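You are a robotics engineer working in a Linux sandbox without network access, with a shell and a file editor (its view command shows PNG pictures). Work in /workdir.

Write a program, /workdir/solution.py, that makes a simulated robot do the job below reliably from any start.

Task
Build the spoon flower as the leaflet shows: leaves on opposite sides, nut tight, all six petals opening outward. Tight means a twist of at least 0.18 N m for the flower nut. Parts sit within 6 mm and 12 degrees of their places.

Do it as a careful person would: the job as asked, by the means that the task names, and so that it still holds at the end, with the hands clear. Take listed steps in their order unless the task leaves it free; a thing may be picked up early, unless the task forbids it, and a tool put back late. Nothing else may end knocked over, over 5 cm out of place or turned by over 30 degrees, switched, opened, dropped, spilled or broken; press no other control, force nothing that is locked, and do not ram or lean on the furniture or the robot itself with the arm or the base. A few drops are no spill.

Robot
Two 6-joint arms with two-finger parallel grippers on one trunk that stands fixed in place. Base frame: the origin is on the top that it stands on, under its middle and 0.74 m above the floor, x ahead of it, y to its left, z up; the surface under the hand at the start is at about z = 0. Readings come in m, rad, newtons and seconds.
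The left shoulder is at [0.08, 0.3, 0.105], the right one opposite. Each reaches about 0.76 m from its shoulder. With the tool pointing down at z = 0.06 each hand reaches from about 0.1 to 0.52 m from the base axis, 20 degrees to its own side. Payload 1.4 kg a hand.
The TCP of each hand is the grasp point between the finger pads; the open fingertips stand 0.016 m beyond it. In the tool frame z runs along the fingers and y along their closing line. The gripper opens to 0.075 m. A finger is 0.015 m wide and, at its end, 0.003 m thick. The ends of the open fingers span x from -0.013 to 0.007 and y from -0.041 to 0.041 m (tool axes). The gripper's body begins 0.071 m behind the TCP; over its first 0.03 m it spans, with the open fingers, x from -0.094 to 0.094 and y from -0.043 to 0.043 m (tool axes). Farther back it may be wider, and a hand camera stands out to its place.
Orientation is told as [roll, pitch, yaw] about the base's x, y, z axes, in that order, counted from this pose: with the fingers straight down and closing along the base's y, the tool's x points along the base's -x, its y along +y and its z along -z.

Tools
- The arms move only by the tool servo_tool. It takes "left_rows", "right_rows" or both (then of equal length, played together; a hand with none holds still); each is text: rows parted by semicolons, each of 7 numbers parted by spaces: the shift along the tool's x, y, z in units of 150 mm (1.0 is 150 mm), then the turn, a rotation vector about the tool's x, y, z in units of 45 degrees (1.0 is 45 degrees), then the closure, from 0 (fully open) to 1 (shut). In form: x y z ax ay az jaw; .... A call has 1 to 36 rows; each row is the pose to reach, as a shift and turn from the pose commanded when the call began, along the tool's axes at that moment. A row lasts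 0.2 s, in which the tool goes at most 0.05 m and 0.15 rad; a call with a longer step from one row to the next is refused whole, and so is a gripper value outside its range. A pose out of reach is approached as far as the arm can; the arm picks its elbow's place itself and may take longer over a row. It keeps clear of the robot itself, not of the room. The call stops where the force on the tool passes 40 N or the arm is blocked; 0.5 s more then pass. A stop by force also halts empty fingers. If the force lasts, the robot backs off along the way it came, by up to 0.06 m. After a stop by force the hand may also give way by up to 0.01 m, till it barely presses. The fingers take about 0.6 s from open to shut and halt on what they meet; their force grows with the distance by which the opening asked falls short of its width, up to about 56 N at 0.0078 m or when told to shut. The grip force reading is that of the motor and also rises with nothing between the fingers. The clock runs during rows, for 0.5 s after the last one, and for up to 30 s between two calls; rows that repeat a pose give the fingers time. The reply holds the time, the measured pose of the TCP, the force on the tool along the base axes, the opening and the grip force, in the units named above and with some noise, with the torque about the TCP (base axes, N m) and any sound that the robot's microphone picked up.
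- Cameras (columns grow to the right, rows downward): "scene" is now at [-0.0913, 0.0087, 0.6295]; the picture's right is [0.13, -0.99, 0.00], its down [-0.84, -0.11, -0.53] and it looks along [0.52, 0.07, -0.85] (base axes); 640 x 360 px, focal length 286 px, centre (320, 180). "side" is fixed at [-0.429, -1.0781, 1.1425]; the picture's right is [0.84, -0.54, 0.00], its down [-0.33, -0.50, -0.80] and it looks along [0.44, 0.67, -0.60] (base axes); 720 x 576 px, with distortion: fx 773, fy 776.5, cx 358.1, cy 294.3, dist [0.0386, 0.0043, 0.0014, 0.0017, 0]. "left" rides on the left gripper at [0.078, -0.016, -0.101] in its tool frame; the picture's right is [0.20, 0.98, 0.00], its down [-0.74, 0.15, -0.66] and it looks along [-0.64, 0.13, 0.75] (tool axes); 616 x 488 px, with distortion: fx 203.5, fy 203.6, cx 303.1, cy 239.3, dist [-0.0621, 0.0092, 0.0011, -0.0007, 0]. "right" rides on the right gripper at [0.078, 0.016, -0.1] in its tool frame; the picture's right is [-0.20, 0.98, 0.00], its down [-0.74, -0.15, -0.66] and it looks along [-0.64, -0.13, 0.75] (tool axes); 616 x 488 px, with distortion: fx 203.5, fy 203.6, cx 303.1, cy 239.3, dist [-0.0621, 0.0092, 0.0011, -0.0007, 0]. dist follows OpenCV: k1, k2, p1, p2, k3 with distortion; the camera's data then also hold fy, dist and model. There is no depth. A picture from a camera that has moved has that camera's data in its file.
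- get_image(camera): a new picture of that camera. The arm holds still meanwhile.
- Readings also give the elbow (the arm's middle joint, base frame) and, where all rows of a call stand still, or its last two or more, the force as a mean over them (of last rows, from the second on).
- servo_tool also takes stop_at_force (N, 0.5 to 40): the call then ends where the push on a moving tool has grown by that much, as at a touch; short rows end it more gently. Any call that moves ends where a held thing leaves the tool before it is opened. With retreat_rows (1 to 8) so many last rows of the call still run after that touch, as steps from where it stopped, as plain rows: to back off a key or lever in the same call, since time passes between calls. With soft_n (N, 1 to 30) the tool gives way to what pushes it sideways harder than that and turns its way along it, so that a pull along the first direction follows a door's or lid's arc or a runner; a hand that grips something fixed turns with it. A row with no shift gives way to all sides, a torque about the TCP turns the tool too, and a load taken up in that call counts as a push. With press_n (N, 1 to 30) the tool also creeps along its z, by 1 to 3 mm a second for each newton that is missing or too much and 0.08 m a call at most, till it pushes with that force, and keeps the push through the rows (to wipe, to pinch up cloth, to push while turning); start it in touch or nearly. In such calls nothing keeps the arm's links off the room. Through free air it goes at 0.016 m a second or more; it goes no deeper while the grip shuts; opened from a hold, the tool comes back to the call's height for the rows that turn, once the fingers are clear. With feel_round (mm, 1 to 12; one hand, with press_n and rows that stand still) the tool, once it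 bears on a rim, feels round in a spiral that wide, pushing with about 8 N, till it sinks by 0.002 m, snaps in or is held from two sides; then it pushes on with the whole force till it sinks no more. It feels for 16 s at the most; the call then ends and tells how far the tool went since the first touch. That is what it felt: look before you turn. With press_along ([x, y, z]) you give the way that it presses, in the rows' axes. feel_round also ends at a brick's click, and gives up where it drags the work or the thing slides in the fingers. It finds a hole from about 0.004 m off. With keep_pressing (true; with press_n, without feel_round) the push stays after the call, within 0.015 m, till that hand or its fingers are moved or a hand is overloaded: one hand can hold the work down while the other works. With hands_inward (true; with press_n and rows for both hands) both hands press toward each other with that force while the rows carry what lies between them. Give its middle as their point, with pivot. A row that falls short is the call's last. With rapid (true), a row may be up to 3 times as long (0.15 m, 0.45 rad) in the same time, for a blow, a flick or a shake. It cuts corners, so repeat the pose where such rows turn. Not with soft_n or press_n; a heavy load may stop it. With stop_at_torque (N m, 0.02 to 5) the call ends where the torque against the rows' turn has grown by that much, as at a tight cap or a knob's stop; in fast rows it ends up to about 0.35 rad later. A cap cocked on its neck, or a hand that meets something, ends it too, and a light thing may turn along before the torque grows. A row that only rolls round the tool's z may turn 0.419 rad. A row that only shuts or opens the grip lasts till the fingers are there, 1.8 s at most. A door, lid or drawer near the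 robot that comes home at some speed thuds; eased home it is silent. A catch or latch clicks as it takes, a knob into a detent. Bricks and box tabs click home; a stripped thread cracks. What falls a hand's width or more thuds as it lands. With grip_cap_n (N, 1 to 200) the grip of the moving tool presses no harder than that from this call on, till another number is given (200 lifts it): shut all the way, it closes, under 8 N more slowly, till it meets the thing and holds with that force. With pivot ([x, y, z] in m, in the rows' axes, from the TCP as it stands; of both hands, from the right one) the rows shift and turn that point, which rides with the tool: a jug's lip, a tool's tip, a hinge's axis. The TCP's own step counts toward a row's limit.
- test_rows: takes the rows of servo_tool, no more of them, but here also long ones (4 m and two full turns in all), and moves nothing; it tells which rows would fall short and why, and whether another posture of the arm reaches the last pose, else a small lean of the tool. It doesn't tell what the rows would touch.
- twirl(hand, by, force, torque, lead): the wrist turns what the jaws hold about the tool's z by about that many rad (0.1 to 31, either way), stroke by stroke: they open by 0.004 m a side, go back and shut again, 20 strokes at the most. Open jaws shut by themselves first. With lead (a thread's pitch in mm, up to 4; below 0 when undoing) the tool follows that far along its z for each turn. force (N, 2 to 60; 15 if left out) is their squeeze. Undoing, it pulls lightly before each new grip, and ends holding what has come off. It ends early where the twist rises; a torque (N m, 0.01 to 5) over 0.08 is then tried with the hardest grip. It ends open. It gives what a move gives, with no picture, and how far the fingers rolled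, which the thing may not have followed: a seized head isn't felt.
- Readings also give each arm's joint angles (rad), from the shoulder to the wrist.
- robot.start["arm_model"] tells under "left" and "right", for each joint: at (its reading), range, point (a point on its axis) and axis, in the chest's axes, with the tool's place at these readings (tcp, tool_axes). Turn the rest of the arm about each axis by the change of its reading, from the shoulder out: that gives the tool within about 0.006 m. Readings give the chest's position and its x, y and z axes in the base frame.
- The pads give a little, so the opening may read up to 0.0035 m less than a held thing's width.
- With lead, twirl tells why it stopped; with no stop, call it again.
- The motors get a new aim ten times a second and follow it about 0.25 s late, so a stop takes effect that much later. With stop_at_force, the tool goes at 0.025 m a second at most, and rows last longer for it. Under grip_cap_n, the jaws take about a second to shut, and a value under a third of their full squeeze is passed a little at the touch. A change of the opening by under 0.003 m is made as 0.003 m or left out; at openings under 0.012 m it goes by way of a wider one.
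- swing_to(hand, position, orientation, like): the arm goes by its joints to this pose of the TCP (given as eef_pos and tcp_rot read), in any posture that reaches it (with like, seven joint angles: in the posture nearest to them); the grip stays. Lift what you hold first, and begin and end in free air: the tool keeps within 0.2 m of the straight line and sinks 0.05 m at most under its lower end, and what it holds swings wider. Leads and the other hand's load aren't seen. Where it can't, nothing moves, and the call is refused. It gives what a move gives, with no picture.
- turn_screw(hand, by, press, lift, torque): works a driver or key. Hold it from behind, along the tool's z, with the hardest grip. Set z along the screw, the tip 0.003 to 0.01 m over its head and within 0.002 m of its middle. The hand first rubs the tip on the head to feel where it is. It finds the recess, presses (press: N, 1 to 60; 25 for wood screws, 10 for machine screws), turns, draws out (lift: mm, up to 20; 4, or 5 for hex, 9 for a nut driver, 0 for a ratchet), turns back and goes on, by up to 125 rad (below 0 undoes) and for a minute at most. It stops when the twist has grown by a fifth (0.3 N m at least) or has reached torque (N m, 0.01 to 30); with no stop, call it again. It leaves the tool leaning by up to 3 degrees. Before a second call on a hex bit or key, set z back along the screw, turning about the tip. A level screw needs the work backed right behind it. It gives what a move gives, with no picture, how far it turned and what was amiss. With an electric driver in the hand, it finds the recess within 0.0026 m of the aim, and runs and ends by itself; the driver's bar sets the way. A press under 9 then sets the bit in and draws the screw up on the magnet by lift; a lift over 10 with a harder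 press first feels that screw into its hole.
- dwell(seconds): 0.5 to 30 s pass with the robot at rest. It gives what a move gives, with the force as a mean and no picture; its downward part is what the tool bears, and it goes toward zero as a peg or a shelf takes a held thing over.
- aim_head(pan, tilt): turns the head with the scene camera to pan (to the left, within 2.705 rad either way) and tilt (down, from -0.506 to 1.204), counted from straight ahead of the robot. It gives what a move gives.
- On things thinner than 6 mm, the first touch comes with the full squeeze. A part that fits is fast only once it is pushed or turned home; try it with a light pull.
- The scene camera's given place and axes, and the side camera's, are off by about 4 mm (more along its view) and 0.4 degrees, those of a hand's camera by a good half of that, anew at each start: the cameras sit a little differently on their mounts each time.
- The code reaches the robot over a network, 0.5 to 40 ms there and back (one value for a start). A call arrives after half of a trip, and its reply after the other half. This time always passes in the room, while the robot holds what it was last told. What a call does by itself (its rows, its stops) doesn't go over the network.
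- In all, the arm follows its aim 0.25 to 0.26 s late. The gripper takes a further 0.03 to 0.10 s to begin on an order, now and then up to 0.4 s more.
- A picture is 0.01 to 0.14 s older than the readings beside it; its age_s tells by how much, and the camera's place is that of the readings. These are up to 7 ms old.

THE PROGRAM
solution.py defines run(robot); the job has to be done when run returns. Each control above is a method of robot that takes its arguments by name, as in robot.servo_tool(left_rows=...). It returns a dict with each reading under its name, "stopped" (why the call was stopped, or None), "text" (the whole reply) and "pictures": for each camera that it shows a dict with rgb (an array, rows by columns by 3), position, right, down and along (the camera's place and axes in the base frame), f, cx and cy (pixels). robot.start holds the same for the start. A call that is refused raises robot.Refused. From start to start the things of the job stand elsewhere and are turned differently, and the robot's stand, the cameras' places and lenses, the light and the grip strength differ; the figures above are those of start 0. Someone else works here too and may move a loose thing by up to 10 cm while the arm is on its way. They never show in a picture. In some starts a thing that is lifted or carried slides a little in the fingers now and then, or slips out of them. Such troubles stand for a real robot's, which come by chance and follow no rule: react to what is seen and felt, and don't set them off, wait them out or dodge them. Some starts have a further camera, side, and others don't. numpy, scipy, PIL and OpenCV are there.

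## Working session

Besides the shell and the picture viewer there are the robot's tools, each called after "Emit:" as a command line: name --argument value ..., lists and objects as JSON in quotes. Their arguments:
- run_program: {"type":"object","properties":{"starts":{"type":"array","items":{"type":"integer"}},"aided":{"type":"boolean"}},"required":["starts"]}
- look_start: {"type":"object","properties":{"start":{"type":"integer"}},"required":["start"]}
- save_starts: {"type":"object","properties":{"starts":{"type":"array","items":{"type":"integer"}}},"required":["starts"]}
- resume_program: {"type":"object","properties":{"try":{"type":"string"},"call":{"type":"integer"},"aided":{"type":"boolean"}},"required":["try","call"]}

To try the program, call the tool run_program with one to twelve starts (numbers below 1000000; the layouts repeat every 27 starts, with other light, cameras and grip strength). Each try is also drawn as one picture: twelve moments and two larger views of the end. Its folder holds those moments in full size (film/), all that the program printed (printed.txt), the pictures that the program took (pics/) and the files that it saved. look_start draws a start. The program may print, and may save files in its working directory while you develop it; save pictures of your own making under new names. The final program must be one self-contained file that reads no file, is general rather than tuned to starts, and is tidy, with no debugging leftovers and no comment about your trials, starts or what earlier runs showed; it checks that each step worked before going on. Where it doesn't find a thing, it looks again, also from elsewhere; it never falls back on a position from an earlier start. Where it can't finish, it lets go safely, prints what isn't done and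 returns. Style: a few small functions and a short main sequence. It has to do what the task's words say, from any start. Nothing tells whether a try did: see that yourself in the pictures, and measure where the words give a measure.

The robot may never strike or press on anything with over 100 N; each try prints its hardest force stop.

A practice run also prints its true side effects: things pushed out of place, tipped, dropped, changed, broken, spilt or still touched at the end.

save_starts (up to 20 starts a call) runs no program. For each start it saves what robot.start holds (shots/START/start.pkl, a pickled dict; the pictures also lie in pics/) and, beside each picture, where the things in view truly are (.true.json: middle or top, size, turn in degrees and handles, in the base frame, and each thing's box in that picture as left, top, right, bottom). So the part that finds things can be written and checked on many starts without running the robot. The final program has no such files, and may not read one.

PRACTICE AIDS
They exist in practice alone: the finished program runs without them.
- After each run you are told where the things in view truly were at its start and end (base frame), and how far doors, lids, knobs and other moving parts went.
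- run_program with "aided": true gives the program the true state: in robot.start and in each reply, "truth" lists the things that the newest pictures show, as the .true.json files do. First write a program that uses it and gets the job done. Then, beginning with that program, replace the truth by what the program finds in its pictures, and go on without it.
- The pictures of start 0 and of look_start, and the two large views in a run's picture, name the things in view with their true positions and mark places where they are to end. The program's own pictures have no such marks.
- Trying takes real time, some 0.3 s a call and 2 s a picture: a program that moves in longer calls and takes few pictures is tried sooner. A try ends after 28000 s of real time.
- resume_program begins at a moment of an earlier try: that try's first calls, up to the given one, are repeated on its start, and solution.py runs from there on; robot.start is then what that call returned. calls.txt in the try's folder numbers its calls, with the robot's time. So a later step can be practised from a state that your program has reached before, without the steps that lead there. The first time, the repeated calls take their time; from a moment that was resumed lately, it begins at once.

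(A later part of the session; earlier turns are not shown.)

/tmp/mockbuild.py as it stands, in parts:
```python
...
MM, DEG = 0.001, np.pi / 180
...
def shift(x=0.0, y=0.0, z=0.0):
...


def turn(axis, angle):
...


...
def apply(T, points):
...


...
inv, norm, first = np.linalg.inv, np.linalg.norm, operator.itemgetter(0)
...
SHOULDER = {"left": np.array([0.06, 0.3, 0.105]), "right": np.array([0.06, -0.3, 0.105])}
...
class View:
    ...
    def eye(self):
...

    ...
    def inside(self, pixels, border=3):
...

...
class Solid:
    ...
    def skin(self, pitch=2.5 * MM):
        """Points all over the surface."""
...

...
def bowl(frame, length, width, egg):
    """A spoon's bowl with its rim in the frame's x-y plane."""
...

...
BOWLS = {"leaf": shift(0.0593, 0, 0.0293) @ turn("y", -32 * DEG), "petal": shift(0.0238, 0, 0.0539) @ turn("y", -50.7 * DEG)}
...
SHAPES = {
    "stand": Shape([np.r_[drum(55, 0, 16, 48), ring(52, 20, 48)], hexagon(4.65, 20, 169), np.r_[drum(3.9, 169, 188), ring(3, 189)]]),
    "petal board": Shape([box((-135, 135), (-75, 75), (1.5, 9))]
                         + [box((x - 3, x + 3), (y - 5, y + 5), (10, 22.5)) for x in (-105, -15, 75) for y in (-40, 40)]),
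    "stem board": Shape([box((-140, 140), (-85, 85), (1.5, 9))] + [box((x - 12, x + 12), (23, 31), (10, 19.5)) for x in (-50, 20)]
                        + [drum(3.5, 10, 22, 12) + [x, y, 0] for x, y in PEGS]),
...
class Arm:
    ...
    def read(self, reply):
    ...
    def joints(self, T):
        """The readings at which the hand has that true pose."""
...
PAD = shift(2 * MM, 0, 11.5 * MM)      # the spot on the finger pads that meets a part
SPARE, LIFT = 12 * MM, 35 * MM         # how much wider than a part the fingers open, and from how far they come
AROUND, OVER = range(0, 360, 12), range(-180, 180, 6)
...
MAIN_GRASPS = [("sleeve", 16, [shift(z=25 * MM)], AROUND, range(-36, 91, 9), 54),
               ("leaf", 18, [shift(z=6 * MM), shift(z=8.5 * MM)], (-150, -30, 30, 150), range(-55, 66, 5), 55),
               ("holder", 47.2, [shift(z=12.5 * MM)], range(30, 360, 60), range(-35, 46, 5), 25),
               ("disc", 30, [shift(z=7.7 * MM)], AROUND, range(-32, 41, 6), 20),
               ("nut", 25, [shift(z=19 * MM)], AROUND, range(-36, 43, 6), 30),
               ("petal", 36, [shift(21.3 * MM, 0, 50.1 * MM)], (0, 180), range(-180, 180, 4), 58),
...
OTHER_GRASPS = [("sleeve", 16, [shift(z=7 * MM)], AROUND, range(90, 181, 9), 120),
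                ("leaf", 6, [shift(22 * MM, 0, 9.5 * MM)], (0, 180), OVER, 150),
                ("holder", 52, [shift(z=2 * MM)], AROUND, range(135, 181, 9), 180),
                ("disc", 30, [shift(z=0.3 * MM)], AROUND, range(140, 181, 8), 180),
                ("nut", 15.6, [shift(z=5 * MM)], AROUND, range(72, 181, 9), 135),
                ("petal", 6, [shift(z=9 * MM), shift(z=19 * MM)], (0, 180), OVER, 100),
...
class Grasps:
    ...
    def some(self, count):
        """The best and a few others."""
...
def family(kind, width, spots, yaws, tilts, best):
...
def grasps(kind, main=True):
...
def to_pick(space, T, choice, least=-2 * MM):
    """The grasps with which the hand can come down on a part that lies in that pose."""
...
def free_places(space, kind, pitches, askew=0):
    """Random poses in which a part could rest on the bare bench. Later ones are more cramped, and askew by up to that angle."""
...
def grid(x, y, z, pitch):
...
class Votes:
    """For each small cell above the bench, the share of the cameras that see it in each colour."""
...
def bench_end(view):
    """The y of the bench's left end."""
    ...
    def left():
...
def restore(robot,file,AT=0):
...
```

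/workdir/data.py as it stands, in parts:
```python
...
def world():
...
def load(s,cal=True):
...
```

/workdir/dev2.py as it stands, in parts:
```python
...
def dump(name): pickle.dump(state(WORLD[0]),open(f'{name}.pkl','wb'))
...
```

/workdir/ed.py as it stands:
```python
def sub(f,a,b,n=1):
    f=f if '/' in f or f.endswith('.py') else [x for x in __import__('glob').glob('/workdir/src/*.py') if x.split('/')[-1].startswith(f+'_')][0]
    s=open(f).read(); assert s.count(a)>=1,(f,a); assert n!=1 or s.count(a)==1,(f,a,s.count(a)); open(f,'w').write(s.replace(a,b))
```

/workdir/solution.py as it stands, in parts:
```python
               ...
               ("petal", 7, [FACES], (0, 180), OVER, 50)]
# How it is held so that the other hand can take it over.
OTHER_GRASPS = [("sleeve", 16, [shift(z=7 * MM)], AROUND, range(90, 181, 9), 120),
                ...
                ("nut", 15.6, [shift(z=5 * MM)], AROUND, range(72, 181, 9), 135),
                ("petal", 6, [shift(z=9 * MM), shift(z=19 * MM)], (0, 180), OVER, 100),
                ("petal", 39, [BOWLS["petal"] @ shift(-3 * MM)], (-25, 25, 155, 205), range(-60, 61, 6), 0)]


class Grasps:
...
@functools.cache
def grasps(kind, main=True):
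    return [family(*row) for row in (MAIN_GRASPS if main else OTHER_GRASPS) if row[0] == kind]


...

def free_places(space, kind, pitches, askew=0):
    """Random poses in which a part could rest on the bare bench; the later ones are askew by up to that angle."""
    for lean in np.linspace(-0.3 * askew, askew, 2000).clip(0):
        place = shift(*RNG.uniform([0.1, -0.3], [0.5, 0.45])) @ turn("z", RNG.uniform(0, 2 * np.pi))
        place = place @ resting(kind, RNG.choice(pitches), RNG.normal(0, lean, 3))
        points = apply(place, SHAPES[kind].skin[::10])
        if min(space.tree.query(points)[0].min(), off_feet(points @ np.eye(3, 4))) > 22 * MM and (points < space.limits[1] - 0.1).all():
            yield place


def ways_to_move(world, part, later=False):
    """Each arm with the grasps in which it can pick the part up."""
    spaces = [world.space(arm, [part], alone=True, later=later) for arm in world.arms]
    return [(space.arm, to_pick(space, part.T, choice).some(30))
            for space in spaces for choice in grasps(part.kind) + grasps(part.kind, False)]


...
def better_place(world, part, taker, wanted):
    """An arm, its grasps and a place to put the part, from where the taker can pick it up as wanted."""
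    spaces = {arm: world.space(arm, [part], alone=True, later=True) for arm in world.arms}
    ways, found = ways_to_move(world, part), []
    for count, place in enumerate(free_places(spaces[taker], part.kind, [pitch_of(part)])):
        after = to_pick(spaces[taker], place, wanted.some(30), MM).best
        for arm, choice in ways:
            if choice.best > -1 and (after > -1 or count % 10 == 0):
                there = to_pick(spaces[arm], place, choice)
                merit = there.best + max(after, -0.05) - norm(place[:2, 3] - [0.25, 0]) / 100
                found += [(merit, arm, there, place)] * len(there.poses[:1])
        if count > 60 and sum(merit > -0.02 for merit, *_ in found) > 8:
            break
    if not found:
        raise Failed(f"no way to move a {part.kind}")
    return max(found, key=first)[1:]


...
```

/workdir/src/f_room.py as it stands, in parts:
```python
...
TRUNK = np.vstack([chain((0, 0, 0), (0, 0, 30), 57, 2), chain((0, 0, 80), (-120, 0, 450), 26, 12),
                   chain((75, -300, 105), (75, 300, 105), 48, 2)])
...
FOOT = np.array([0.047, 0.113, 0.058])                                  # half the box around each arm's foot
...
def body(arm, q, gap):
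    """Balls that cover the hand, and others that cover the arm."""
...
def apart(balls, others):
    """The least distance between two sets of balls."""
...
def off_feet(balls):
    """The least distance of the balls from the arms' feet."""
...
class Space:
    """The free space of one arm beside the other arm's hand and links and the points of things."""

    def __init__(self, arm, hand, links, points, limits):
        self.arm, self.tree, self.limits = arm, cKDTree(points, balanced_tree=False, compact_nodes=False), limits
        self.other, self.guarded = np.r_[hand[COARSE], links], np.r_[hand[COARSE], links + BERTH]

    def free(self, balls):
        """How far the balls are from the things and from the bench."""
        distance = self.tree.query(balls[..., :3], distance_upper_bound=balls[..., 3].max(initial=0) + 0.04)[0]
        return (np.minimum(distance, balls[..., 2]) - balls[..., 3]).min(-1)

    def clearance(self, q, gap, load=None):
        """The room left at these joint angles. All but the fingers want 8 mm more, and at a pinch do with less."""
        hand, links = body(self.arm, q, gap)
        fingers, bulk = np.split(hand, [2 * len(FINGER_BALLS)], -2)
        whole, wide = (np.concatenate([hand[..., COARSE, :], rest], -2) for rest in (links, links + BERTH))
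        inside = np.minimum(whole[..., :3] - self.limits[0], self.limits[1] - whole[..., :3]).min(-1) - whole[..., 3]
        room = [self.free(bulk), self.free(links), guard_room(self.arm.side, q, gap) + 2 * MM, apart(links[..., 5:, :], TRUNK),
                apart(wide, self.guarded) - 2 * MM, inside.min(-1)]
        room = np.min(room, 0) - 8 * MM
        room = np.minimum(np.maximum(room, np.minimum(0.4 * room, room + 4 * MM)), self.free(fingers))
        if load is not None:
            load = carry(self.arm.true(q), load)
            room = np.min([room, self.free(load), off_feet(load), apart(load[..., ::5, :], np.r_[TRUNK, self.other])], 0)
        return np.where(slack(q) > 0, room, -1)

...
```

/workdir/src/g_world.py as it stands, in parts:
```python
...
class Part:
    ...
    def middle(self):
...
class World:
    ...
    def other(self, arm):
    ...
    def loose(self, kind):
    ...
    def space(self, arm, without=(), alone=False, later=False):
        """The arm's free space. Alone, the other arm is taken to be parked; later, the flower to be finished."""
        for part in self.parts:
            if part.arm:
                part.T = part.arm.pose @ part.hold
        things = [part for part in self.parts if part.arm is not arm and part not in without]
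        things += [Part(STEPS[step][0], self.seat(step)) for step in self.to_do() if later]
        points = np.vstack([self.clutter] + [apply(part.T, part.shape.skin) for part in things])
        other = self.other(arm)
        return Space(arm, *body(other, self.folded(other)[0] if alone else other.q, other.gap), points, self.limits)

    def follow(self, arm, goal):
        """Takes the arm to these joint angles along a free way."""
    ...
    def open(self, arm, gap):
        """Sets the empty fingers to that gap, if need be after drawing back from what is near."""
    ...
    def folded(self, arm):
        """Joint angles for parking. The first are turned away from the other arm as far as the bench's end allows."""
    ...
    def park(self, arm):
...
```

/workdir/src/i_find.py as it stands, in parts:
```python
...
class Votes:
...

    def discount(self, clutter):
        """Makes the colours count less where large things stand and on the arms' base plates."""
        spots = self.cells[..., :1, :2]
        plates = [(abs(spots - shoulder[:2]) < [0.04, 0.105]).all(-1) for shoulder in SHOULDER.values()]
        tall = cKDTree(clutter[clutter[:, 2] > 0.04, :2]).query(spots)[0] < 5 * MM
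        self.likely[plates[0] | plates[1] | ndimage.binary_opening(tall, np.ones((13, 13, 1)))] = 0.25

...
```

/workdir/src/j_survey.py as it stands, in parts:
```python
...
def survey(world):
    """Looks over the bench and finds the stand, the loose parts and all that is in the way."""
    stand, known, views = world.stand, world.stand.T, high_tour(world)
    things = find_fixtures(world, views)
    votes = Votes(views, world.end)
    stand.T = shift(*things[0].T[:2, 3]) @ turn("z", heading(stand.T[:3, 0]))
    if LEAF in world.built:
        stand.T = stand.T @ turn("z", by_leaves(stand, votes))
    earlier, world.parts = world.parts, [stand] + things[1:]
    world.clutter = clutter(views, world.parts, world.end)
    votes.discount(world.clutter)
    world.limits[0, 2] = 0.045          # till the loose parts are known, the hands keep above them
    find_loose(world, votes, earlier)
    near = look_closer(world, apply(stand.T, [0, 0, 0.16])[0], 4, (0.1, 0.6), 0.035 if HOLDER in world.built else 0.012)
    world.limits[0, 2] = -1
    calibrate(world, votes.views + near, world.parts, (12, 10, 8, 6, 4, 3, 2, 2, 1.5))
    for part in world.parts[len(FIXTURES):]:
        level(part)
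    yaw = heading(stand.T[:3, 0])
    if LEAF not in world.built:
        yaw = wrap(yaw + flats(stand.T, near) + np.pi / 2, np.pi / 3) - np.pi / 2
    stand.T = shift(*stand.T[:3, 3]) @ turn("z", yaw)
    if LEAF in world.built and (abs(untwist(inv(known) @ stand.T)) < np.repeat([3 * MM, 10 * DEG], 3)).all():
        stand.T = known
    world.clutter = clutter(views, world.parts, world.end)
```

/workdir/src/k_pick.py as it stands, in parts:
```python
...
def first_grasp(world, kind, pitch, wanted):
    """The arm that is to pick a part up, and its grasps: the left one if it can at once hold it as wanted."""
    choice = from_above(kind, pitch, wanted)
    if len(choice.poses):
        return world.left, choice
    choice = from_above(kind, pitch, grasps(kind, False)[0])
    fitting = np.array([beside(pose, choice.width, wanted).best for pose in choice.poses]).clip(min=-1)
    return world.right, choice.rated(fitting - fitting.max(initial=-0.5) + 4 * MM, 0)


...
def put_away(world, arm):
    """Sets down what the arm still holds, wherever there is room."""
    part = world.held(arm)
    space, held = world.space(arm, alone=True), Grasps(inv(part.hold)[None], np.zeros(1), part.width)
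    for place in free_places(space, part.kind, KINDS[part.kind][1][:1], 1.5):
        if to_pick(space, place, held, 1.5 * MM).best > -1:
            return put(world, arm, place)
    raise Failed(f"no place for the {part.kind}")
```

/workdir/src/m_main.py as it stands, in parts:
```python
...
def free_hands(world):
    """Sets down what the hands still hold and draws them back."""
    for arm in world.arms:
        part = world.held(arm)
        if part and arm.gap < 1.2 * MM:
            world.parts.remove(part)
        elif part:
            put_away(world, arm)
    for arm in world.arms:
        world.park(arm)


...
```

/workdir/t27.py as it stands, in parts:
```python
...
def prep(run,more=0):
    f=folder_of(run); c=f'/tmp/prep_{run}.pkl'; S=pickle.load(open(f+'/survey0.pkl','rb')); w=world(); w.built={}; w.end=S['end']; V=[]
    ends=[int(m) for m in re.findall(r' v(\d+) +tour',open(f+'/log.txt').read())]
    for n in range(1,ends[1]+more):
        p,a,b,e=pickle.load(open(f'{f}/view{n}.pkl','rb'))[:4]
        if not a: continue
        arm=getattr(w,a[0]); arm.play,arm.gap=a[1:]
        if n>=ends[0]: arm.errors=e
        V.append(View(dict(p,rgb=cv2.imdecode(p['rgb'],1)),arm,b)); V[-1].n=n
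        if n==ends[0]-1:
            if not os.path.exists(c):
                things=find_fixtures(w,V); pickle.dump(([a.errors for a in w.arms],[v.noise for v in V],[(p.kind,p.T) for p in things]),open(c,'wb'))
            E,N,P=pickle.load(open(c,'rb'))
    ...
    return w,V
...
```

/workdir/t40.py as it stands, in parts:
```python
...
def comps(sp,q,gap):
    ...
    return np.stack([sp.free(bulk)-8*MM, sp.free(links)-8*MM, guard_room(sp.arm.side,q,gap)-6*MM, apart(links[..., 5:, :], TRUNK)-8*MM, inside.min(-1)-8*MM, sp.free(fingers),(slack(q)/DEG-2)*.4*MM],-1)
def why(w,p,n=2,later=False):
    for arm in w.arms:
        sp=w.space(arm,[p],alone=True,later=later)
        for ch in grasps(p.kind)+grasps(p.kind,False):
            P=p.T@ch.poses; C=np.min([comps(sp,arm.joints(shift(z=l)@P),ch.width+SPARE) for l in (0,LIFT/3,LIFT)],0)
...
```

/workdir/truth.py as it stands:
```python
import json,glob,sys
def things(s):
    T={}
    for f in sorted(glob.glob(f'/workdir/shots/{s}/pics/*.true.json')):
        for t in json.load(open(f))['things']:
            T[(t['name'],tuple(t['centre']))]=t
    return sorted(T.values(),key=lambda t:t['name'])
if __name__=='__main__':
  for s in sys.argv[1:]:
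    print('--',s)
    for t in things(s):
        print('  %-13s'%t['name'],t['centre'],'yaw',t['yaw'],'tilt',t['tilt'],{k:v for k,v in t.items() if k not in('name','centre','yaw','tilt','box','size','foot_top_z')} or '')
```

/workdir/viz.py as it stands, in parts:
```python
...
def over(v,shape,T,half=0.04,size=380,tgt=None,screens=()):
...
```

View /workdir/v/a.png

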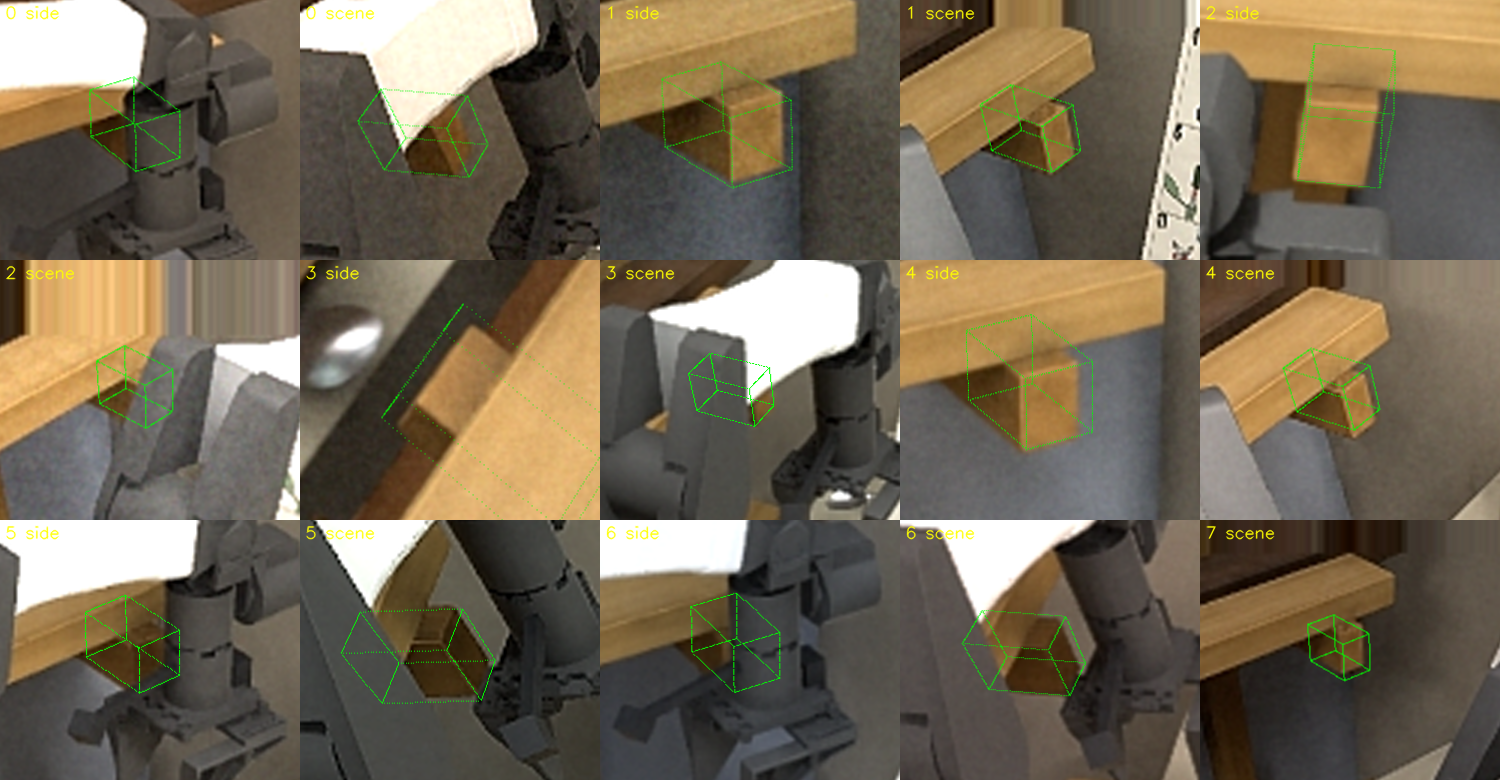

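```bash
cd /workdir && export OMP_NUM_THREADS=1; grep -n "limits\|off_feet\|FOOT" src/*.py dev2.py data.py t40.py mock*.py x*.py | cut -c1-170; cat > t54.py <<'EOF'
from t27 import *
for run in sys.argv[1:]:
    w,V=prep(run); Q=Votes(w.first,w.end); e=w.stand.T[1,3]+0.305
    prof=np.median(Q.share[0,50:190,:,0],0); y=Q.cells[0,:,0,1]
    print(run,round((w.end-e)/MM),round((y[np.flatnonzero(prof>0.4)[-1]]-e)/MM),round((y[-25:][np.gradient(prof[-25:]).argmin()]-e)/MM),(prof[-22:]*100).round().astype(int),flush=True)
EOF
(timeout 550 python3 t54.py 056_start54 056_start55 056_start57 056_start59 056_start62 052_start34 > /tmp/o1 2>&1 &  timeout 550 python3 t54.py 056_start65 056_start71 056_start73 056_start78 052_start29 052_start48 >/tmp/o2 2>&1; wait); cat /tmp/o1 /tmp/o2
```

```text
src/a_base.py:111:    """Joint angles for tool poses; out of reach they lie outside the limits."""
src/a_base.py:127:    """How far the joints are from their limits, and the wrist from the first joint's axis."""
src/f_room.py:31:FOOT = np.array([0.047, 0.113, 0.058])                                  # half the box around each arm's foot
src/f_room.py:58:def off_feet(balls):
src/f_room.py:60:    beyond = abs(abs(balls[..., :3]) - SHOULDER["left"] * [1, 1, 0]) - FOOT
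src/f_room.py:69:    return np.min([apart(hand, TRUNK), apart(hand, carry(F[1], UPPER_ARM)), off_feet(hand)], 0)
src/f_room.py:75:    def __init__(self, arm, hand, links, points, limits):
src/f_room.py:76:        self.arm, self.tree, self.limits = arm, cKDTree(points, balanced_tree=False, compact_nodes=False), limits
src/f_room.py:89:        inside = np.minimum(whole[..., :3] - self.limits[0], self.limits[1] - whole[..., :3]).min(-1) - whole[..., 3]
src/f_room.py:96:            room = np.min([room, self.free(load), off_feet(load), apart(load[..., ::5, :], np.r_[TRUNK, self.other])], 0)
src/g_world.py:33:        self.clutter, self.limits = np.array([[0, 0, -1.0]]), np.array([[-0.35, -0.8, -1], [0.9, 0.9, 2]])
src/g_world.py:81:        return Space(arm, *body(other, self.folded(other)[0] if alone else other.q, other.gap), points, self.limits)
src/g_world.py:115:        away, sign = (np.clip((self.limits[1, 1] - 0.39) / 0.22, 0, 0.44), 1) if arm is self.left else (0.44, -1)
src/h_grasp.py:62:    """The least clearance over stations, each a stack of hand poses and a gap. Near the joints' limits it counts less."""
src/h_grasp.py:104:        if min(space.tree.query(points)[0].min(), off_feet(points @ np.eye(3, 4))) > margin and (points < space.limits[1] - 0.1).all():
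src/j_survey.py:26:    world.limits[1, 1] = world.end + 0.045
src/j_survey.py:252:    world.limits[0, 2] = 0.045          # till the loose parts are known, the hands keep above them
src/j_survey.py:255:    world.limits[0, 2] = -1
dev2.py:51:    S=pickle.load(open(file,'rb')); w=World(robot); w.end=S['end']; w.limits[1,1]=w.end+0.045; w.clutter=S['clutter']; w.tight=S['tight']; w.parts=[]
data.py:11:    w.left,w.right=w.arms; w.parts=[]; w.stand=None; w.limits=np.array([[-0.35,-0.8,-1],[0.9,0.9,2]]); w.clutter=np.array([[0,0,-1.]]); return w
data.py:13:    f=sorted(glob.glob(f'/workdir/runs/*_start{s}/survey.pkl'))[-1]; rec,truth,end=pickle.load(open(f,'rb')); w=world(); w.end=end; w.limits[1,1]=end+0.045; V=
data.py:46:        S=pickle.load(open(f'{folder}/{state}.pkl','rb')); w.end=S['end']; w.limits[1,1]=w.end+0.045; w.clutter=S['clutter']; w.built=S['built']; w.truth=S['tr
data.py:62:    S=pickle.load(open(file,'rb')) if isinstance(file,str) else file; w=world(); w.built={}; w.end=S['end']; w.limits[1,1]=w.end+0.045; w.tight=S['tight']; w.t
t40.py:8:    inside = np.minimum(whole[..., :3] - sp.limits[0], sp.limits[1] - whole[..., :3]).min(-1) - whole[..., 3]
t40.py:19:    w=world(); w.built={}; T=list(things(s)); st=[t for t in T if t['name']=='flower stand'][0]; w.end=st['centre'][1]+0.305; w.limits[1,1]=w.end+0.045; w.tight
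mock.py:25:                    if core.slack(core.backward(h,b))<0: print('mock: beyond limits',h,core.backward(h,b)/core.DEG,[f.name for f in __import__('traceback').ext
xlib.py:18:    w.limits=np.array([[-0.35,-0.8,-1],[0.8,0.49,2]])
056_start54 4 7 10 [59 59 65 66 72 74 74 74 74 78 81 81 77 25  0  0  0  0  0  0  0  0]
056_start55 8 8 8 [81 82 82 82 81 81 81 81 81 81 90 54  2  1  0  0  0  0  0  0  0  0]
056_start57 16 7 10 [84 83 84 83 83 82 84 84 82 24  0  0  0  0  0  0  0  0  0  0  0  0]
056_start59 1 7 10 [57 70 75 75 75 75 74 72 72 69 68 68 64 56 25  0  0  0  0  0  0  0]
056_start62 9 6 9 [86 86 86 87 87 87 87 87 87 87 87 31  0  0  0  0  0  0  0  0  0  0]
052_start34 18 9 9 [81 81 80 80 80 80 81 81 54  1  2  2  2  2  3  1  0  0  0  0  0  0]
056_start65 12 6 9 [88 90 90 90 90 90 90 89 91 90 36  1  0  0  0  0  0  0  0  0  0  0]
056_start71 15 9 9 [69 68 68 70 74 74 73 73 73 48  0  0  0  0  0  0  0  0  0  0  0  0]
056_start73 11 8 8 [67 66 66 66 66 66 66 65 60 62 54  0  0  0  0  0  0  0  0  0  0  0]
056_start78 9 9 9 [67 67 67 66 64 56 56 55 56 60 68 43  3  0  0  0  0  5  0  0  0  0]
052_start29 9 9 9 [90 90 90 89 88 88 88 87 86 86 87 46  2  0  0  0  0  0  0  0  0  0]
052_start48 13 7 10 [57 71 80 85 87 90 91 91 90 90 30  1  1  1  1  0  0  0  0  0  0  0]
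```

```bash
cd /workdir && export OMP_NUM_THREADS=1; cat > e1.py <<'EOF'
from ed import *
sub('f','''FOOT = np.array([0.047, 0.113, 0.058])                                  # half the box around each arm's foot
''','''FEET = np.array([[(13, y - 113, -58), (107, y + 113, 58)] for y in (-300, 300)]) * MM
''')
sub('f','''def off_feet(balls):
    """The least distance of the balls from the arms' feet."""
    beyond = abs(abs(balls[..., :3]) - SHOULDER["left"] * [1, 1, 0]) - FOOT
    return (norm(beyond.clip(0), axis=-1) - balls[..., 3]).min(-1)
''','''def off_boxes(balls, boxes):
    """The least distance of the balls from the boxes, each given by two corners."""
    beyond = np.maximum(boxes[:, 0] - balls[..., None, :3], balls[..., None, :3] - boxes[:, 1]).clip(0)
    return (np.sqrt(np.einsum("...k,...k", beyond, beyond).min(-1)) - balls[..., 3]).min(-1)
''')
sub('f','off_feet(hand)]','off_boxes(hand, FEET)]')
sub('f','''links and the points of things."""

    def __init__(self, arm, hand, links, points, limits):
        self.arm, self.tree, self.limits = arm, cKDTree(points, balanced_tree=False, compact_nodes=False), limits
''','''links, the points of things and boxes that are barred."""

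    def __init__(self, arm, hand, links, points, boxes):
        self.arm, self.tree, self.boxes = arm, cKDTree(points, balanced_tree=False, compact_nodes=False), np.array(boxes)
''')
sub('f','''        inside = np.minimum(whole[..., :3] - self.limits[0], self.limits[1] - whole[..., :3]).min(-1) - whole[..., 3]
''','')
sub('f','''apart(wide, self.guarded) - 2 * MM, inside.min(-1)]''','''apart(wide, self.guarded) - 2 * MM, off_boxes(whole, self.boxes)]''')
sub('f','''            room = np.min([room, self.free(load), off_feet(load), apart(load[..., ::5, :], np.r_[TRUNK, self.other])], 0)
''','''            few = load[..., ::5, :]
            room = np.min([room, self.free(load), off_boxes(few, np.r_[FEET, self.boxes]), apart(few, np.r_[TRUNK, self.other])], 0)
''')
sub('g','''        self.clutter, self.limits = np.array([[0, 0, -1.0]]), np.array([[-0.35, -0.8, -1], [0.9, 0.9, 2]])
''','''        self.clutter, self.unseen = np.array([[0, 0, -1.0]]), []    # points on other things; boxes that are not yet looked into
''')
sub('g','''other.gap), points, self.limits)
''','''other.gap), points, self.unseen + self.room())

    def room(self):
        """Boxes around the timber rack past the bench's end and its bracket, and what lies behind and far to the right."""
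        return [[(-2, self.end + 0.044, 0.203), (2, 2, 2)], [(0.43, self.end + 0.016, 0.16), (0.55, 2, 0.21)],
                [(-2, -2, -2), (-0.35, 2, 2)], [(-2, -2, -2), (2, -0.8, 2)]]
''')
sub('g','np.clip((self.limits[1, 1] - 0.39) / 0.22, 0, 0.44)','np.clip((self.end - 0.345) / 0.22, 0, 0.44)')
sub('h','''def free_places(space, kind, pitches, askew=0):''','''def free_places(space, end, kind, pitches, askew=0):''')
sub('h','''        points = apply(place, SHAPES[kind].skin[::10])
        if min(space.tree.query(points)[0].min(), off_feet(points @ np.eye(3, 4))) > margin and (points < space.limits[1] - 0.1).all():
''','''        points = apply(place, SHAPES[kind].skin[::10])
        if points[:, 1].max() < end - 0.05 and min(space.tree.query(points)[0].min(), off_boxes(points @ np.eye(3, 4), FEET)) > margin:
''')
sub('h','free_places(spaces[taker], part.kind','free_places(spaces[taker], world.end, part.kind')
sub('k','free_places(space, part.kind','free_places(space, world.end, part.kind')
sub('j','''    world.limits[1, 1] = world.end + 0.045
''','')
sub('j','''    for arm in world.arms:
        world.park(arm)
    top = world.stand.shape.points[:, 2].max() + 6 * MM
    world.clutter = np.vstack([world.clutter, grid((0.26, 0.54), (-0.8, 1), (top, top), 0.01).reshape(-1, 3),
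                               grid((0.54, 0.8), (-0.8, 1), (0.2, 0.28), 0.01).reshape(-1, 3)])
''','''    for arm in world.arms:
        world.park(arm)
    top = world.stand.shape.points[:, 2].max() + 6 * MM
    world.unseen = [[(0.26, -2, 0), (2, 2, top)], [(0.54, -2, 0), (2, 2, 0.28)]]
''')
sub('j','''    world.limits[0, 2] = 0.045          # till the loose parts are known, the hands keep above them
''','''    world.unseen = [[(-2, -2, 0), (2, 2, 0.045)]]       # till the loose parts are known, the hands keep above them
''')
sub('j','''    world.limits[0, 2] = -1
''','''    world.unseen = []
''')
sub('j','''    votes = Votes(views, world.end)
    stand.T''','''    votes = Votes(views, world.end)
    world.end = votes.bench_end()
    stand.T''')
sub('i','''    def discount(self, clutter):''','''    def bench_end(self):
        """The y at which the bench's colour gives out."""
        bare = np.median(self.share[0, 50:190, -25:, 0], 0)
        return self.cells[0, -25:, 0, 1][np.gradient(bare).argmin()]

    def discount(self, clutter):''')
import re
for f in 'dev2.py','data.py','t40.py':
    s=open(f).read(); s=s.replace("w.limits[1,1]=w.end+0.045; ","").replace("w.limits[1,1]=end+0.045; ","").replace("w.limits=np.array([[-0.35,-0.8,-1],[0.9,0.9,2]])","w.unseen=[]")
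    s=s.replace("inside = np.minimum(whole[..., :3] - sp.limits[0], sp.limits[1] - whole[..., :3]).min(-1) - whole[..., 3]","inside=off_boxes(whole,sp.boxes)[...,None]"); open(f,'w').write(s)
EOF
python3 e1.py; python3 - <<'EOF'
import pickle,glob
for f in glob.glob('/workdir/runs/05[026]_start*/survey0.pkl'):
    S=pickle.load(open(f,'rb')); S.setdefault('end0',S['end']); S['end']=S['parts'][0][1][1,3]+0.3135; pickle.dump(S,open(f,'wb'))
EOF
sed -i "s/w.end=S\['end'\]; V=\[\]/w.end=S.get('end0',S['end']); V=[]/" t27.py; timeout 500 python3 t40.py 056_start54 056_start55 056_start65 056_start71 056_start73 056_start78 052_start33
```

```text
056_start54 [  4.   4.   4.   3. -inf   2.  -1.   2.   2.   4.   4.   4.   2.   4.]
   petal [582. 395.   2.] None
    left 0.006 bulk links guard linkT inside fing slack [-13.  82.  99.  99. -17.  -3.  -8.] tilt 22 q [10. 73. 13. 93. 21. 84.]
    left 0.0055 bulk links guard linkT inside fing slack [ 28.  98.  99.  99. -16.  -0.   2.] tilt 39 q [ 10.  32.  99.  16.  20. 110.]
    left 0.0055 bulk links guard linkT inside fing slack [ 20.  95.  99.  99. -18.  -0.   3.] tilt 39 q [  8.  31. 102.  11.  13. 107.]
056_start55 [  4.   4.   3.   2. -inf   4.   2.   3.   3.   4.   4.   4.   2.   4.]
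   petal [463. 605.  -1.] None
    left 0.036000000000000004 bulk links guard linkT inside fing slack [ 17.  32.  99.  99. -16.  -5.  -8.] tilt 4 q [31. 73. 14. 98.  1. 83.]
    left 0.036000000000000004 bulk links guard linkT inside fing slack [ -3.  -9.  99.  99. -19.  -7.  -8.] tilt 14 q [ 26.  75.  14.  98. -15.  78.]
    left 0.039 bulk links guard linkT inside fing slack [-6. 31. 99. 99. -2.  2. 11.] tilt 44 q [ 26.  47.  68.  50. -43. -72.]
    left 0.039 bulk links guard linkT inside fing slack [-14.  28.  99.  99.  12.   2.  12.] tilt 50 q [ 24.  46.  72.  45. -49. -72.]
    left 0.0055 bulk links guard linkT inside fing slack [ 24.  98.  99.  99. -11. -11.  -2.] tilt 28 q [  42.   31.   99.   23.   -7. -121.]
    left 0.0055 bulk links guard linkT inside fing slack [ 21.  90.  99.  99. -16. -11.  -1.] tilt 30 q [  45.   30.  103.   18.   -0. -118.]
056_start65 [  4.   4.   1.   4.  -8.   2. -12.   3.   1.   4.   3.   4.   2.   4.]
   petal [271. 672.   3.] -8
    left 0.036000000000000004 bulk links guard linkT inside fing slack [31. 95. 99. 99.  1. -1.  0.] tilt 14 q [ 51.  50.  60.  77. -11.  60.]
    left 0.036000000000000004 bulk links guard linkT inside fing slack [10. 77. 99. 99. -1. -2. 10.] tilt 34 q [ 80.  36.  93.  51.  36. -90.]
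    left 0.006 bulk links guard linkT inside fing slack [75. 96. 99. 99. -0. -1.  2.] tilt 2 q [51. 48. 61. 73. -0. 60.]
    left 0.006 bulk links guard linkT inside fing slack [74. 98. 99. 99. -2. -2.  4.] tilt 4 q [52. 45. 65. 68.  5. 61.]
    left 0.039 bulk links guard linkT inside fing slack [ 8. 99. 99. 99. 36. -1.  6.] tilt 41 q [ 51.  37.  83.  63. -40. -97.]
    left 0.039 bulk links guard linkT inside fing slack [34. 99. 99. 99. 17. -1.  8.] tilt 30 q [ 55.  34.  84.  60. -28. -90.]
    left 0.0055 bulk links guard linkT inside fing slack [32. 99. 99. 99. 87. -1. 13.] tilt 32 q [ 51.  16. 118.  14.   1.  84.]
    left 0.0055 bulk links guard linkT inside fing slack [24. 99. 99. 99. 93. -1. 14.] tilt 32 q [ 48.  18. 117.  15.  -6.  82.]
   petal [603. 650.   3.] -12
    left 0.006 bulk links guard linkT inside fing slack [-16.  -2.  99.  99.  52. -16.  -8.] tilt 38 q [ 29.  76.  14.  77. -35. -79.]
    left 0.006 bulk links guard linkT inside fing slack [-16. -13.  99.  99.  54. -18.  -8.] tilt 44 q [ 29.  77.  14.  75. -41. -79.]
    left 0.039 bulk links guard linkT inside fing slack [ -3.  78.  99.  99.   8. -18.  -8.] tilt 42 q [39. 76. 14. 75. 41. 82.]
    left 0.039 bulk links guard linkT inside fing slack [-18.  77.  99.  99.  -6. -17.  -8.] tilt 48 q [41. 77. 14. 74. 48. 84.]
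    left 0.0055 bulk links guard linkT inside fing slack [-1. 64. 99. 99.  2. -1.  8.] tilt 50 q [ 43.  55.  70.   7.  15. -96.]
    left 0.0055 bulk links guard linkT inside fing slack [-11.  18.  99.  99.  40.   1.   4.] tilt 49 q [  31.   56.   61.   23.  -29. -106.]
056_start71 [3. 3. 2. 4. 4. 4. 3. 2. 4. 1. 4. 2. 4. 4.]
056_start73 [ 3.  4.  4.  1.  4. -2.  3.  3.  2.  4.  4.  4.  2.  2.]
056_start78 [ 2.  4.  3.  2.  3. -8.  2.  3.  4.  4.  4.  4.  4.  3.]
   petal [452.  91.  -0.] -8
    left 0.036000000000000004 bulk links guard linkT inside fing slack [36. 99. 99. 99. 80. -5.  1.] tilt 14 q [ -26.   28.   95.   45.   -7. -114.]
    left 0.036000000000000004 bulk links guard linkT inside fing slack [33. 99. 99. 99. 92. -5. 12.] tilt 14 q [-36.  36.  82.  49.  -5.  56.]
    left 0.006 bulk links guard linkT inside fing slack [36. 99. 99. 99. 76. -1.  2.] tilt 14 q [ -22.   26.   99.   45.   -8. -110.]
    left 0.006 bulk links guard linkT inside fing slack [37. 99. 99. 99. 79. -1.  1.] tilt 17 q [ -25.   27.   95.   49.  -14. -113.]
    left 0.039 bulk links guard linkT inside fing slack [-1. 19. 99. 99. 82. -4. 11.] tilt 10 q [-23.  35.  85.  52.   1. -86.]
    left 0.039 bulk links guard linkT inside fing slack [ 6. 29. 99. 99. 83. -4. 11.] tilt 11 q [-26.  34.  85.  52.  -5. -89.]
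    left 0.0055 bulk links guard linkT inside fing slack [ 0. 68. 99. 99. 56. -6. -6.] tilt 46 q [ -30.   13.  139.  -11.  -22. -130.]
    left 0.0055 bulk links guard linkT inside fing slack [ 9. 37. 99. 99. 63. -5. -7.] tilt 45 q [ -32.   14.  134.   -2.  -28. -135.]
    right 0.036000000000000004 bulk links guard linkT inside fing slack [33. 91. 99. 99. 99. -6.  2.] tilt 22 q [ 46.  56.  49.  56.  -3. -45.]
    right 0.036000000000000004 bulk links guard linkT inside fing slack [25. 95. 99. 99. 99. -6.  6.] tilt 25 q [ 45.  51.  57.  49.  -6. -46.]
    right 0.006 bulk links guard linkT inside fing slack [27. 92. 99. 99. 99. -2.  4.] tilt 30 q [ 46.  54.  52.  46.  -9. -44.]
    right 0.006 bulk links guard linkT inside fing slack [14. 30. 99. 99. 99. -2. 10.] tilt 36 q [ 45.  49.  64.  36. -14. -44.]
    right 0.039 bulk links guard linkT inside fing slack [31. 93. 99. 99. 99. -4.  4.] tilt 26 q [ 45.  53.  53.  50.   1. -21.]
    right 0.039 bulk links guard linkT inside fing slack [32. 27. 99. 99. 99. -4. 11.] tilt 31 q [ 44.  46.  68.  37.  -2. -22.]
    right 0.0055 bulk links guard linkT inside fing slack [ 9.  1. 99. 99. 99. -5. 13.] tilt 45 q [ 59.  52.  69.  28.  31. -63.]
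    right 0.0055 bulk links guard linkT inside fing slack [ 0.  8. 99. 99. 99. -6.  8.] tilt 46 q [ 60.  58.  59.  36.  37. -60.]
052_start33 [ 4.  4.  4.  2.  4. -6.  3.  4.  2.  4.  4.  4.  3.  4.]
```

```bash
cd /workdir && export OMP_NUM_THREADS=1 && cat > t50.py <<'EOF'
from t40 import *
def room(s): x=s.stand.T[0,3]; return [[(-2,s.end+0.045,0.205),(x+0.27,2,2)],[(x+0.13,s.end+0.017,0.16),(x+0.178,2,0.21)]]
World.room=room
FAM={}
for th in 0,12,24,36,48: FAM['stub',th]=family('petal',6,[shift(z=9*MM),shift(z=21*MM)],(-th,th,180-th,180+th),range(-180,180,4),0)
for th,wd in (0,36.7),(12,37.5),(25,40),(35,43.6),(45,47.3),(60,52.7):
    FAM['bowl',th]=family('petal',wd,[BOWLS['petal']@shift(-2*MM)@turn('z',y*DEG)@turn('x',r*DEG) for y in (-th,th,180-th,180+th) for r in (-12,-6,0,6,12)],(0,),range(-60,61,4),0)
for r,pos in ('056_start54',(582,395)),('056_start55',(463,605)):
    w=restore(f'runs/{r}/survey0.pkl'); p=min(w.loose('petal'),key=lambda p:norm(p.middle[:2]/MM-pos)); sp=w.space(w.left,[p],alone=True); print(r,w.end,(p.T@BOWLS['petal'])[:3].round(3),p.T[:3,3].round(3))
    for name,ch in FAM.items():
        P=p.T@ch.poses; C=np.min([comps(sp,w.left.joints(shift(z=l)@P),ch.width+SPARE) for l in (0,LIFT/3,LIFT)],0)
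        for i in np.argsort(-C.min(1))[:1]:
          if C[i].min()>-0.012: print(name,'bulk links guard linkT inside fing slack',(C[i]/MM).clip(-99,99).round(),'tilt',round(np.arccos(-P[i,2,2])/DEG),'side',round(np.arcsin(P[i,2,1])/DEG),'q',(w.left.joints(P[i])/DEG).round(),((ch.poses[i]@PAD)[:3,3]/MM).round())
EOF
timeout 500 python3 t50.py
```

```text
056_start54 0.408266219998082 [[-0.25 -0.97 -0.03  0.58]
 [ 0.96 -0.25  0.12  0.41]
 [-0.13 -0.    0.99  0.01]] [ 0.59  0.35 -0.  ]
('stub', 24) bulk links guard linkT inside fing slack [ -6.  98.  99.  99. -12.  -5.   8.] tilt 28 side 20 q [ 9. 46. 67. 51. 22. 97.] [0. 0. 9.]
('stub', 48) bulk links guard linkT inside fing slack [ 4. 86. 99. 99. -4. -7. 17.] tilt 49 side -39 q [  5.  31. 107.  -3. -19. -74.] [0. 0. 9.]
('bowl', 25) bulk links guard linkT inside fing slack [-11.  33.  99.  99.  -9.   2.  -8.] tilt 4 side 3 q [  8.  72.  13.  93.   3. 107.] [23.  0. 52.]
('bowl', 35) bulk links guard linkT inside fing slack [ 1. 42. 99. 99. -2. -2. -0.] tilt 10 side 10 q [  8.  50.  59.  63.   3. 116.] [23.  0. 52.]
('bowl', 45) bulk links guard linkT inside fing slack [ 6.  5. 99. 99.  2. -1.  2.] tilt 35 side 7 q [  5.  56.  49.  59. -32. -48.] [23.  0. 52.]
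('bowl', 60) bulk links guard linkT inside fing slack [13. 24. 99. 99. -3. -1. 11.] tilt 37 side 6 q [  6.  46.  68.  40. -26. -31.] [23.  0. 52.]
056_start55 0.6085101999689962 [[ 0.56  0.83 -0.03  0.47]
 [-0.82  0.55  0.17  0.59]
 [ 0.15 -0.07  0.99  0.01]] [ 0.44  0.64 -0.02]
('stub', 36) bulk links guard linkT inside fing slack [  9.  99.  99.  99. -10.  -9.  -0.] tilt 22 side -20 q [  38.   41.   77.   49.  -18. -117.] [ 0.  0. 21.]
('stub', 48) bulk links guard linkT inside fing slack [24. 99. 99. 99. 10. -9. -4.] tilt 27 side -27 q [  38.   34.   92.   33.  -17. -125.] [ 0.  0. 21.]
('bowl', 0) bulk links guard linkT inside fing slack [20. 42. 99. 99.  3. -0.  4.] tilt 8 side 8 q [30. 53. 52. 68. -1. 80.] [23.  0. 52.]
('bowl', 12) bulk links guard linkT inside fing slack [38. 97. 99. 99.  2. -1.  6.] tilt 10 side 10 q [31. 48. 62. 63.  2. 93.] [23.  0. 52.]
('bowl', 25) bulk links guard linkT inside fing slack [ 8.  8. 99. 99.  6. -1.  6.] tilt 26 side 0 q [ 22.  49.  68.  58. -27. 100.] [23.  0. 52.]
('bowl', 35) bulk links guard linkT inside fing slack [ 2. 40. 99. 99.  1.  0. 13.] tilt 43 side 4 q [ 26.  45.  71.  45. -40. -57.] [23.  0. 52.]
('bowl', 45) bulk links guard linkT inside fing slack [-1. 46. 99. 99.  1. -4. -4.] tilt 31 side -2 q [ 23.  38.  91.  35. -28. 125.] [23.  0. 52.]
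('bowl', 60) bulk links guard linkT inside fing slack [ 3. 99. 99. 99. -1.  2. 21.] tilt 40 side 0 q [ 30.  34.  90.  21. -22. -31.] [23.  0. 52.]
```

```bash
cd /workdir && export OMP_NUM_THREADS=1; cat > e1.py <<'EOF'
from ed import *
sub('h','''# How it is held so that the other hand can take it over; the further ways serve only to shift it on the bench.''','''# How it is held so that the other hand can take it over.''')
sub('h',''' (0, 180), OVER, 100),
                ("petal", 39, [BOWLS["petal"] @ shift(-3 * MM)], (-25, 25, 155, 205), range(-60, 61, 6), 0),
                ("petal", 5.5, [shift(z=21 * MM)], (-48, -38, 38, 48, 132, 142, 218, 228), OVER, -40)]
''',''' (0, 180), OVER, 100)]
# How a petal is got out of an awkward place: askew across its neck or its bowl.
ASKEW = BOWLS["petal"] @ shift(-2 * MM) @ turn("y", -7 * DEG) @ turn("x", np.array([-12, 0, 12]) * DEG)
ODD_GRASPS = [("petal", 5.5, [shift(z=21 * MM)], (-48, -38, 38, 48, 132, 142, 218, 228), OVER, -40)] + [
    ("petal", width, ASKEW, (-yaw, yaw, 180 - yaw, 180 + yaw), range(-54, 55, 6), 0)
    for yaw, width in ((12, 37), (25, 39.5), (36, 43), (47, 47), (60, 52))]
GRASPS = {"main": MAIN_GRASPS, "other": OTHER_GRASPS, "odd": ODD_GRASPS}
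''')
sub('h','''def grasps(kind, main=True):
    return [family(*row) for row in (MAIN_GRASPS if main else OTHER_GRASPS) if row[0] == kind]''','''def grasps(kind, use="main"):
    return [family(*row) for row in GRASPS[use] if row[0] == kind]''')
sub('k','grasps(kind, False)[0]','grasps(kind, "other")[0]')
sub('h','''    """Each arm with the grasps in which it can pick the part up."""
    spaces = [world.space(arm, [part], alone=True, later=later) for arm in world.arms]
    return [(space.arm, to_pick(space, part.T, choice).some(30))
            for space in spaces for choice in grasps(part.kind) + grasps(part.kind, False)]
''','''    """Each arm with the grasps in which it can pick the part up; odd ones only if the others have no room."""
    spaces, ways = [world.space(arm, [part], alone=True, later=later) for arm in world.arms], []
    for use in GRASPS:
        if use != "odd" or max(choice.best for _, choice in ways) < -3 * MM:
            ways += [(space.arm, to_pick(space, part.T, choice).some(30)) for space in spaces for choice in grasps(part.kind, use)]
    return ways
''')
sub('f','''links, the points of things and boxes that are barred."""

    def __init__(self, arm, hand, links, points, boxes):
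        self.arm, self.tree, self.boxes = arm, cKDTree(points, balanced_tree=False, compact_nodes=False), np.array(boxes)
''','''links, the points of things, barred boxes and the bench."""

    def __init__(self, arm, hand, links, points, boxes, bench_end):
        self.arm, self.boxes, self.end = arm, np.array(boxes), bench_end
        self.tree = cKDTree(points, balanced_tree=False, compact_nodes=False)
''')
sub('f','''np.minimum(distance, balls[..., 2]) - balls''','''np.minimum(distance, np.maximum(balls[..., 2], balls[..., 1] - self.end)) - balls''')
sub('g','''        other = self.other(arm)
        return Space(arm, *body(other, self.folded(other)[0] if alone else other.q, other.gap), points, self.unseen + self.room())
''','''        other = self.other(arm)
        hand, links = body(other, self.folded(other)[0] if alone else other.q, other.gap)
        return Space(arm, hand, links, points, self.unseen + self.room(), self.end)
''')
sub('g','''        return [[(-2, self.end + 0.044, 0.203), (2, 2, 2)], [(0.43, self.end + 0.016, 0.16), (0.55, 2, 0.21)],''',
'''        x = self.stand.T[0, 3]
        return [[(-2, self.end + 0.045, 0.205), (2, 2, 2)], [(x + 0.13, self.end + 0.017, 0.16), (x + 0.178, 2, 0.21)],''')
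sub('h','''def free_places(space, end, kind''','''def free_places(space, kind''')
sub('h','''points[:, 1].max() < end - 0.05''','''points[:, 1].max() < space.end - 0.05''')
sub('h','free_places(spaces[taker], world.end, part.kind','free_places(spaces[taker], part.kind')
sub('k','free_places(space, world.end, part.kind','free_places(space, part.kind')
s=open('t40.py').read().replace("grasps(p.kind,False)","grasps(p.kind,'other')+grasps(p.kind,'odd')").replace("def why(w,p,n=2","def why(w,p,n=1").replace(">-0.02:",">-0.005:"); open('t40.py','w').write(s)
EOF
python3 e1.py; time timeout 500 python3 t40.py 056_start54 056_start55 056_start65 056_start78 052_start33
```

```text
056_start54 [  4.   4.   4.   3. -11.   2.   1.   2.   2.   4.   4.   4.   2.   4.]
   petal [582. 395.   2.] -11
    left 0.043000000000000003 bulk links guard linkT inside fing slack [ 5. 95. 99. 99. -4. -1. -1.] tilt 10 q [  9.  50.  57.  65.   4. 119.]
    left 0.047 bulk links guard linkT inside fing slack [ 8.  7. 99. 99.  4. -2. -0.] tilt 34 q [  5.  58.  44.  62. -30. -46.]
    left 0.052000000000000005 bulk links guard linkT inside fing slack [20. 34. 99. 99. -2. -1. -2.] tilt 26 q [  8.  58.  43.  62. -19. -33.]
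056_start55 [  4.   4.   3.   2. -11.   4.   2.   3.   3.   4.   4.   4.   2.   4.]
   petal [463. 605.  -1.] -11
    left 0.0055 bulk links guard linkT inside fing slack [14. 28. 99. 99.  0.  7. -0.] tilt 83 q [  60.   65.   81.    4.   80. -105.]
    left 0.037 bulk links guard linkT inside fing slack [38. 98. 99. 99.  3. -1.  7.] tilt 11 q [31. 47. 63. 61.  2. 92.]
    left 0.0395 bulk links guard linkT inside fing slack [10. 15. 99. 99.  7. -2.  7.] tilt 26 q [ 22.  47.  72.  53. -26. 100.]
    left 0.043000000000000003 bulk links guard linkT inside fing slack [-4. 24. 99. 99.  3. -4.  0.] tilt 32 q [ 22.  42.  83.  43. -31. 115.]
    left 0.047 bulk links guard linkT inside fing slack [-0. 99. 99. 99. -2. -2. 22.] tilt 41 q [ 31.  33.  92.  21. -25. -48.]
    left 0.052000000000000005 bulk links guard linkT inside fing slack [ 2. 99. 99. 99.  5. -1. 25.] tilt 44 q [ 33.  29. 101.   9. -14. -36.]
056_start65 [  4.   4.   1.   4.  -1.   2. -12.   3.   1.   4.   3.   4.   2.   4.]
   petal [603. 650.   3.] -12
    left 0.0055 bulk links guard linkT inside fing slack [-1. 64. 99. 99.  4. -1.  8.] tilt 50 q [ 43.  55.  70.   7.  15. -96.]
056_start78 [ 2.  4.  3.  3.  3. -5.  2.  3.  4.  4.  4.  4.  4.  3.]
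052_start33 [ 4.  4.  4.  2.  4. -6.  3.  4.  2.  4.  4.  4.  3.  4.]
real	0m15.031s
user	0m14.484s
sys	0m0.251s
```

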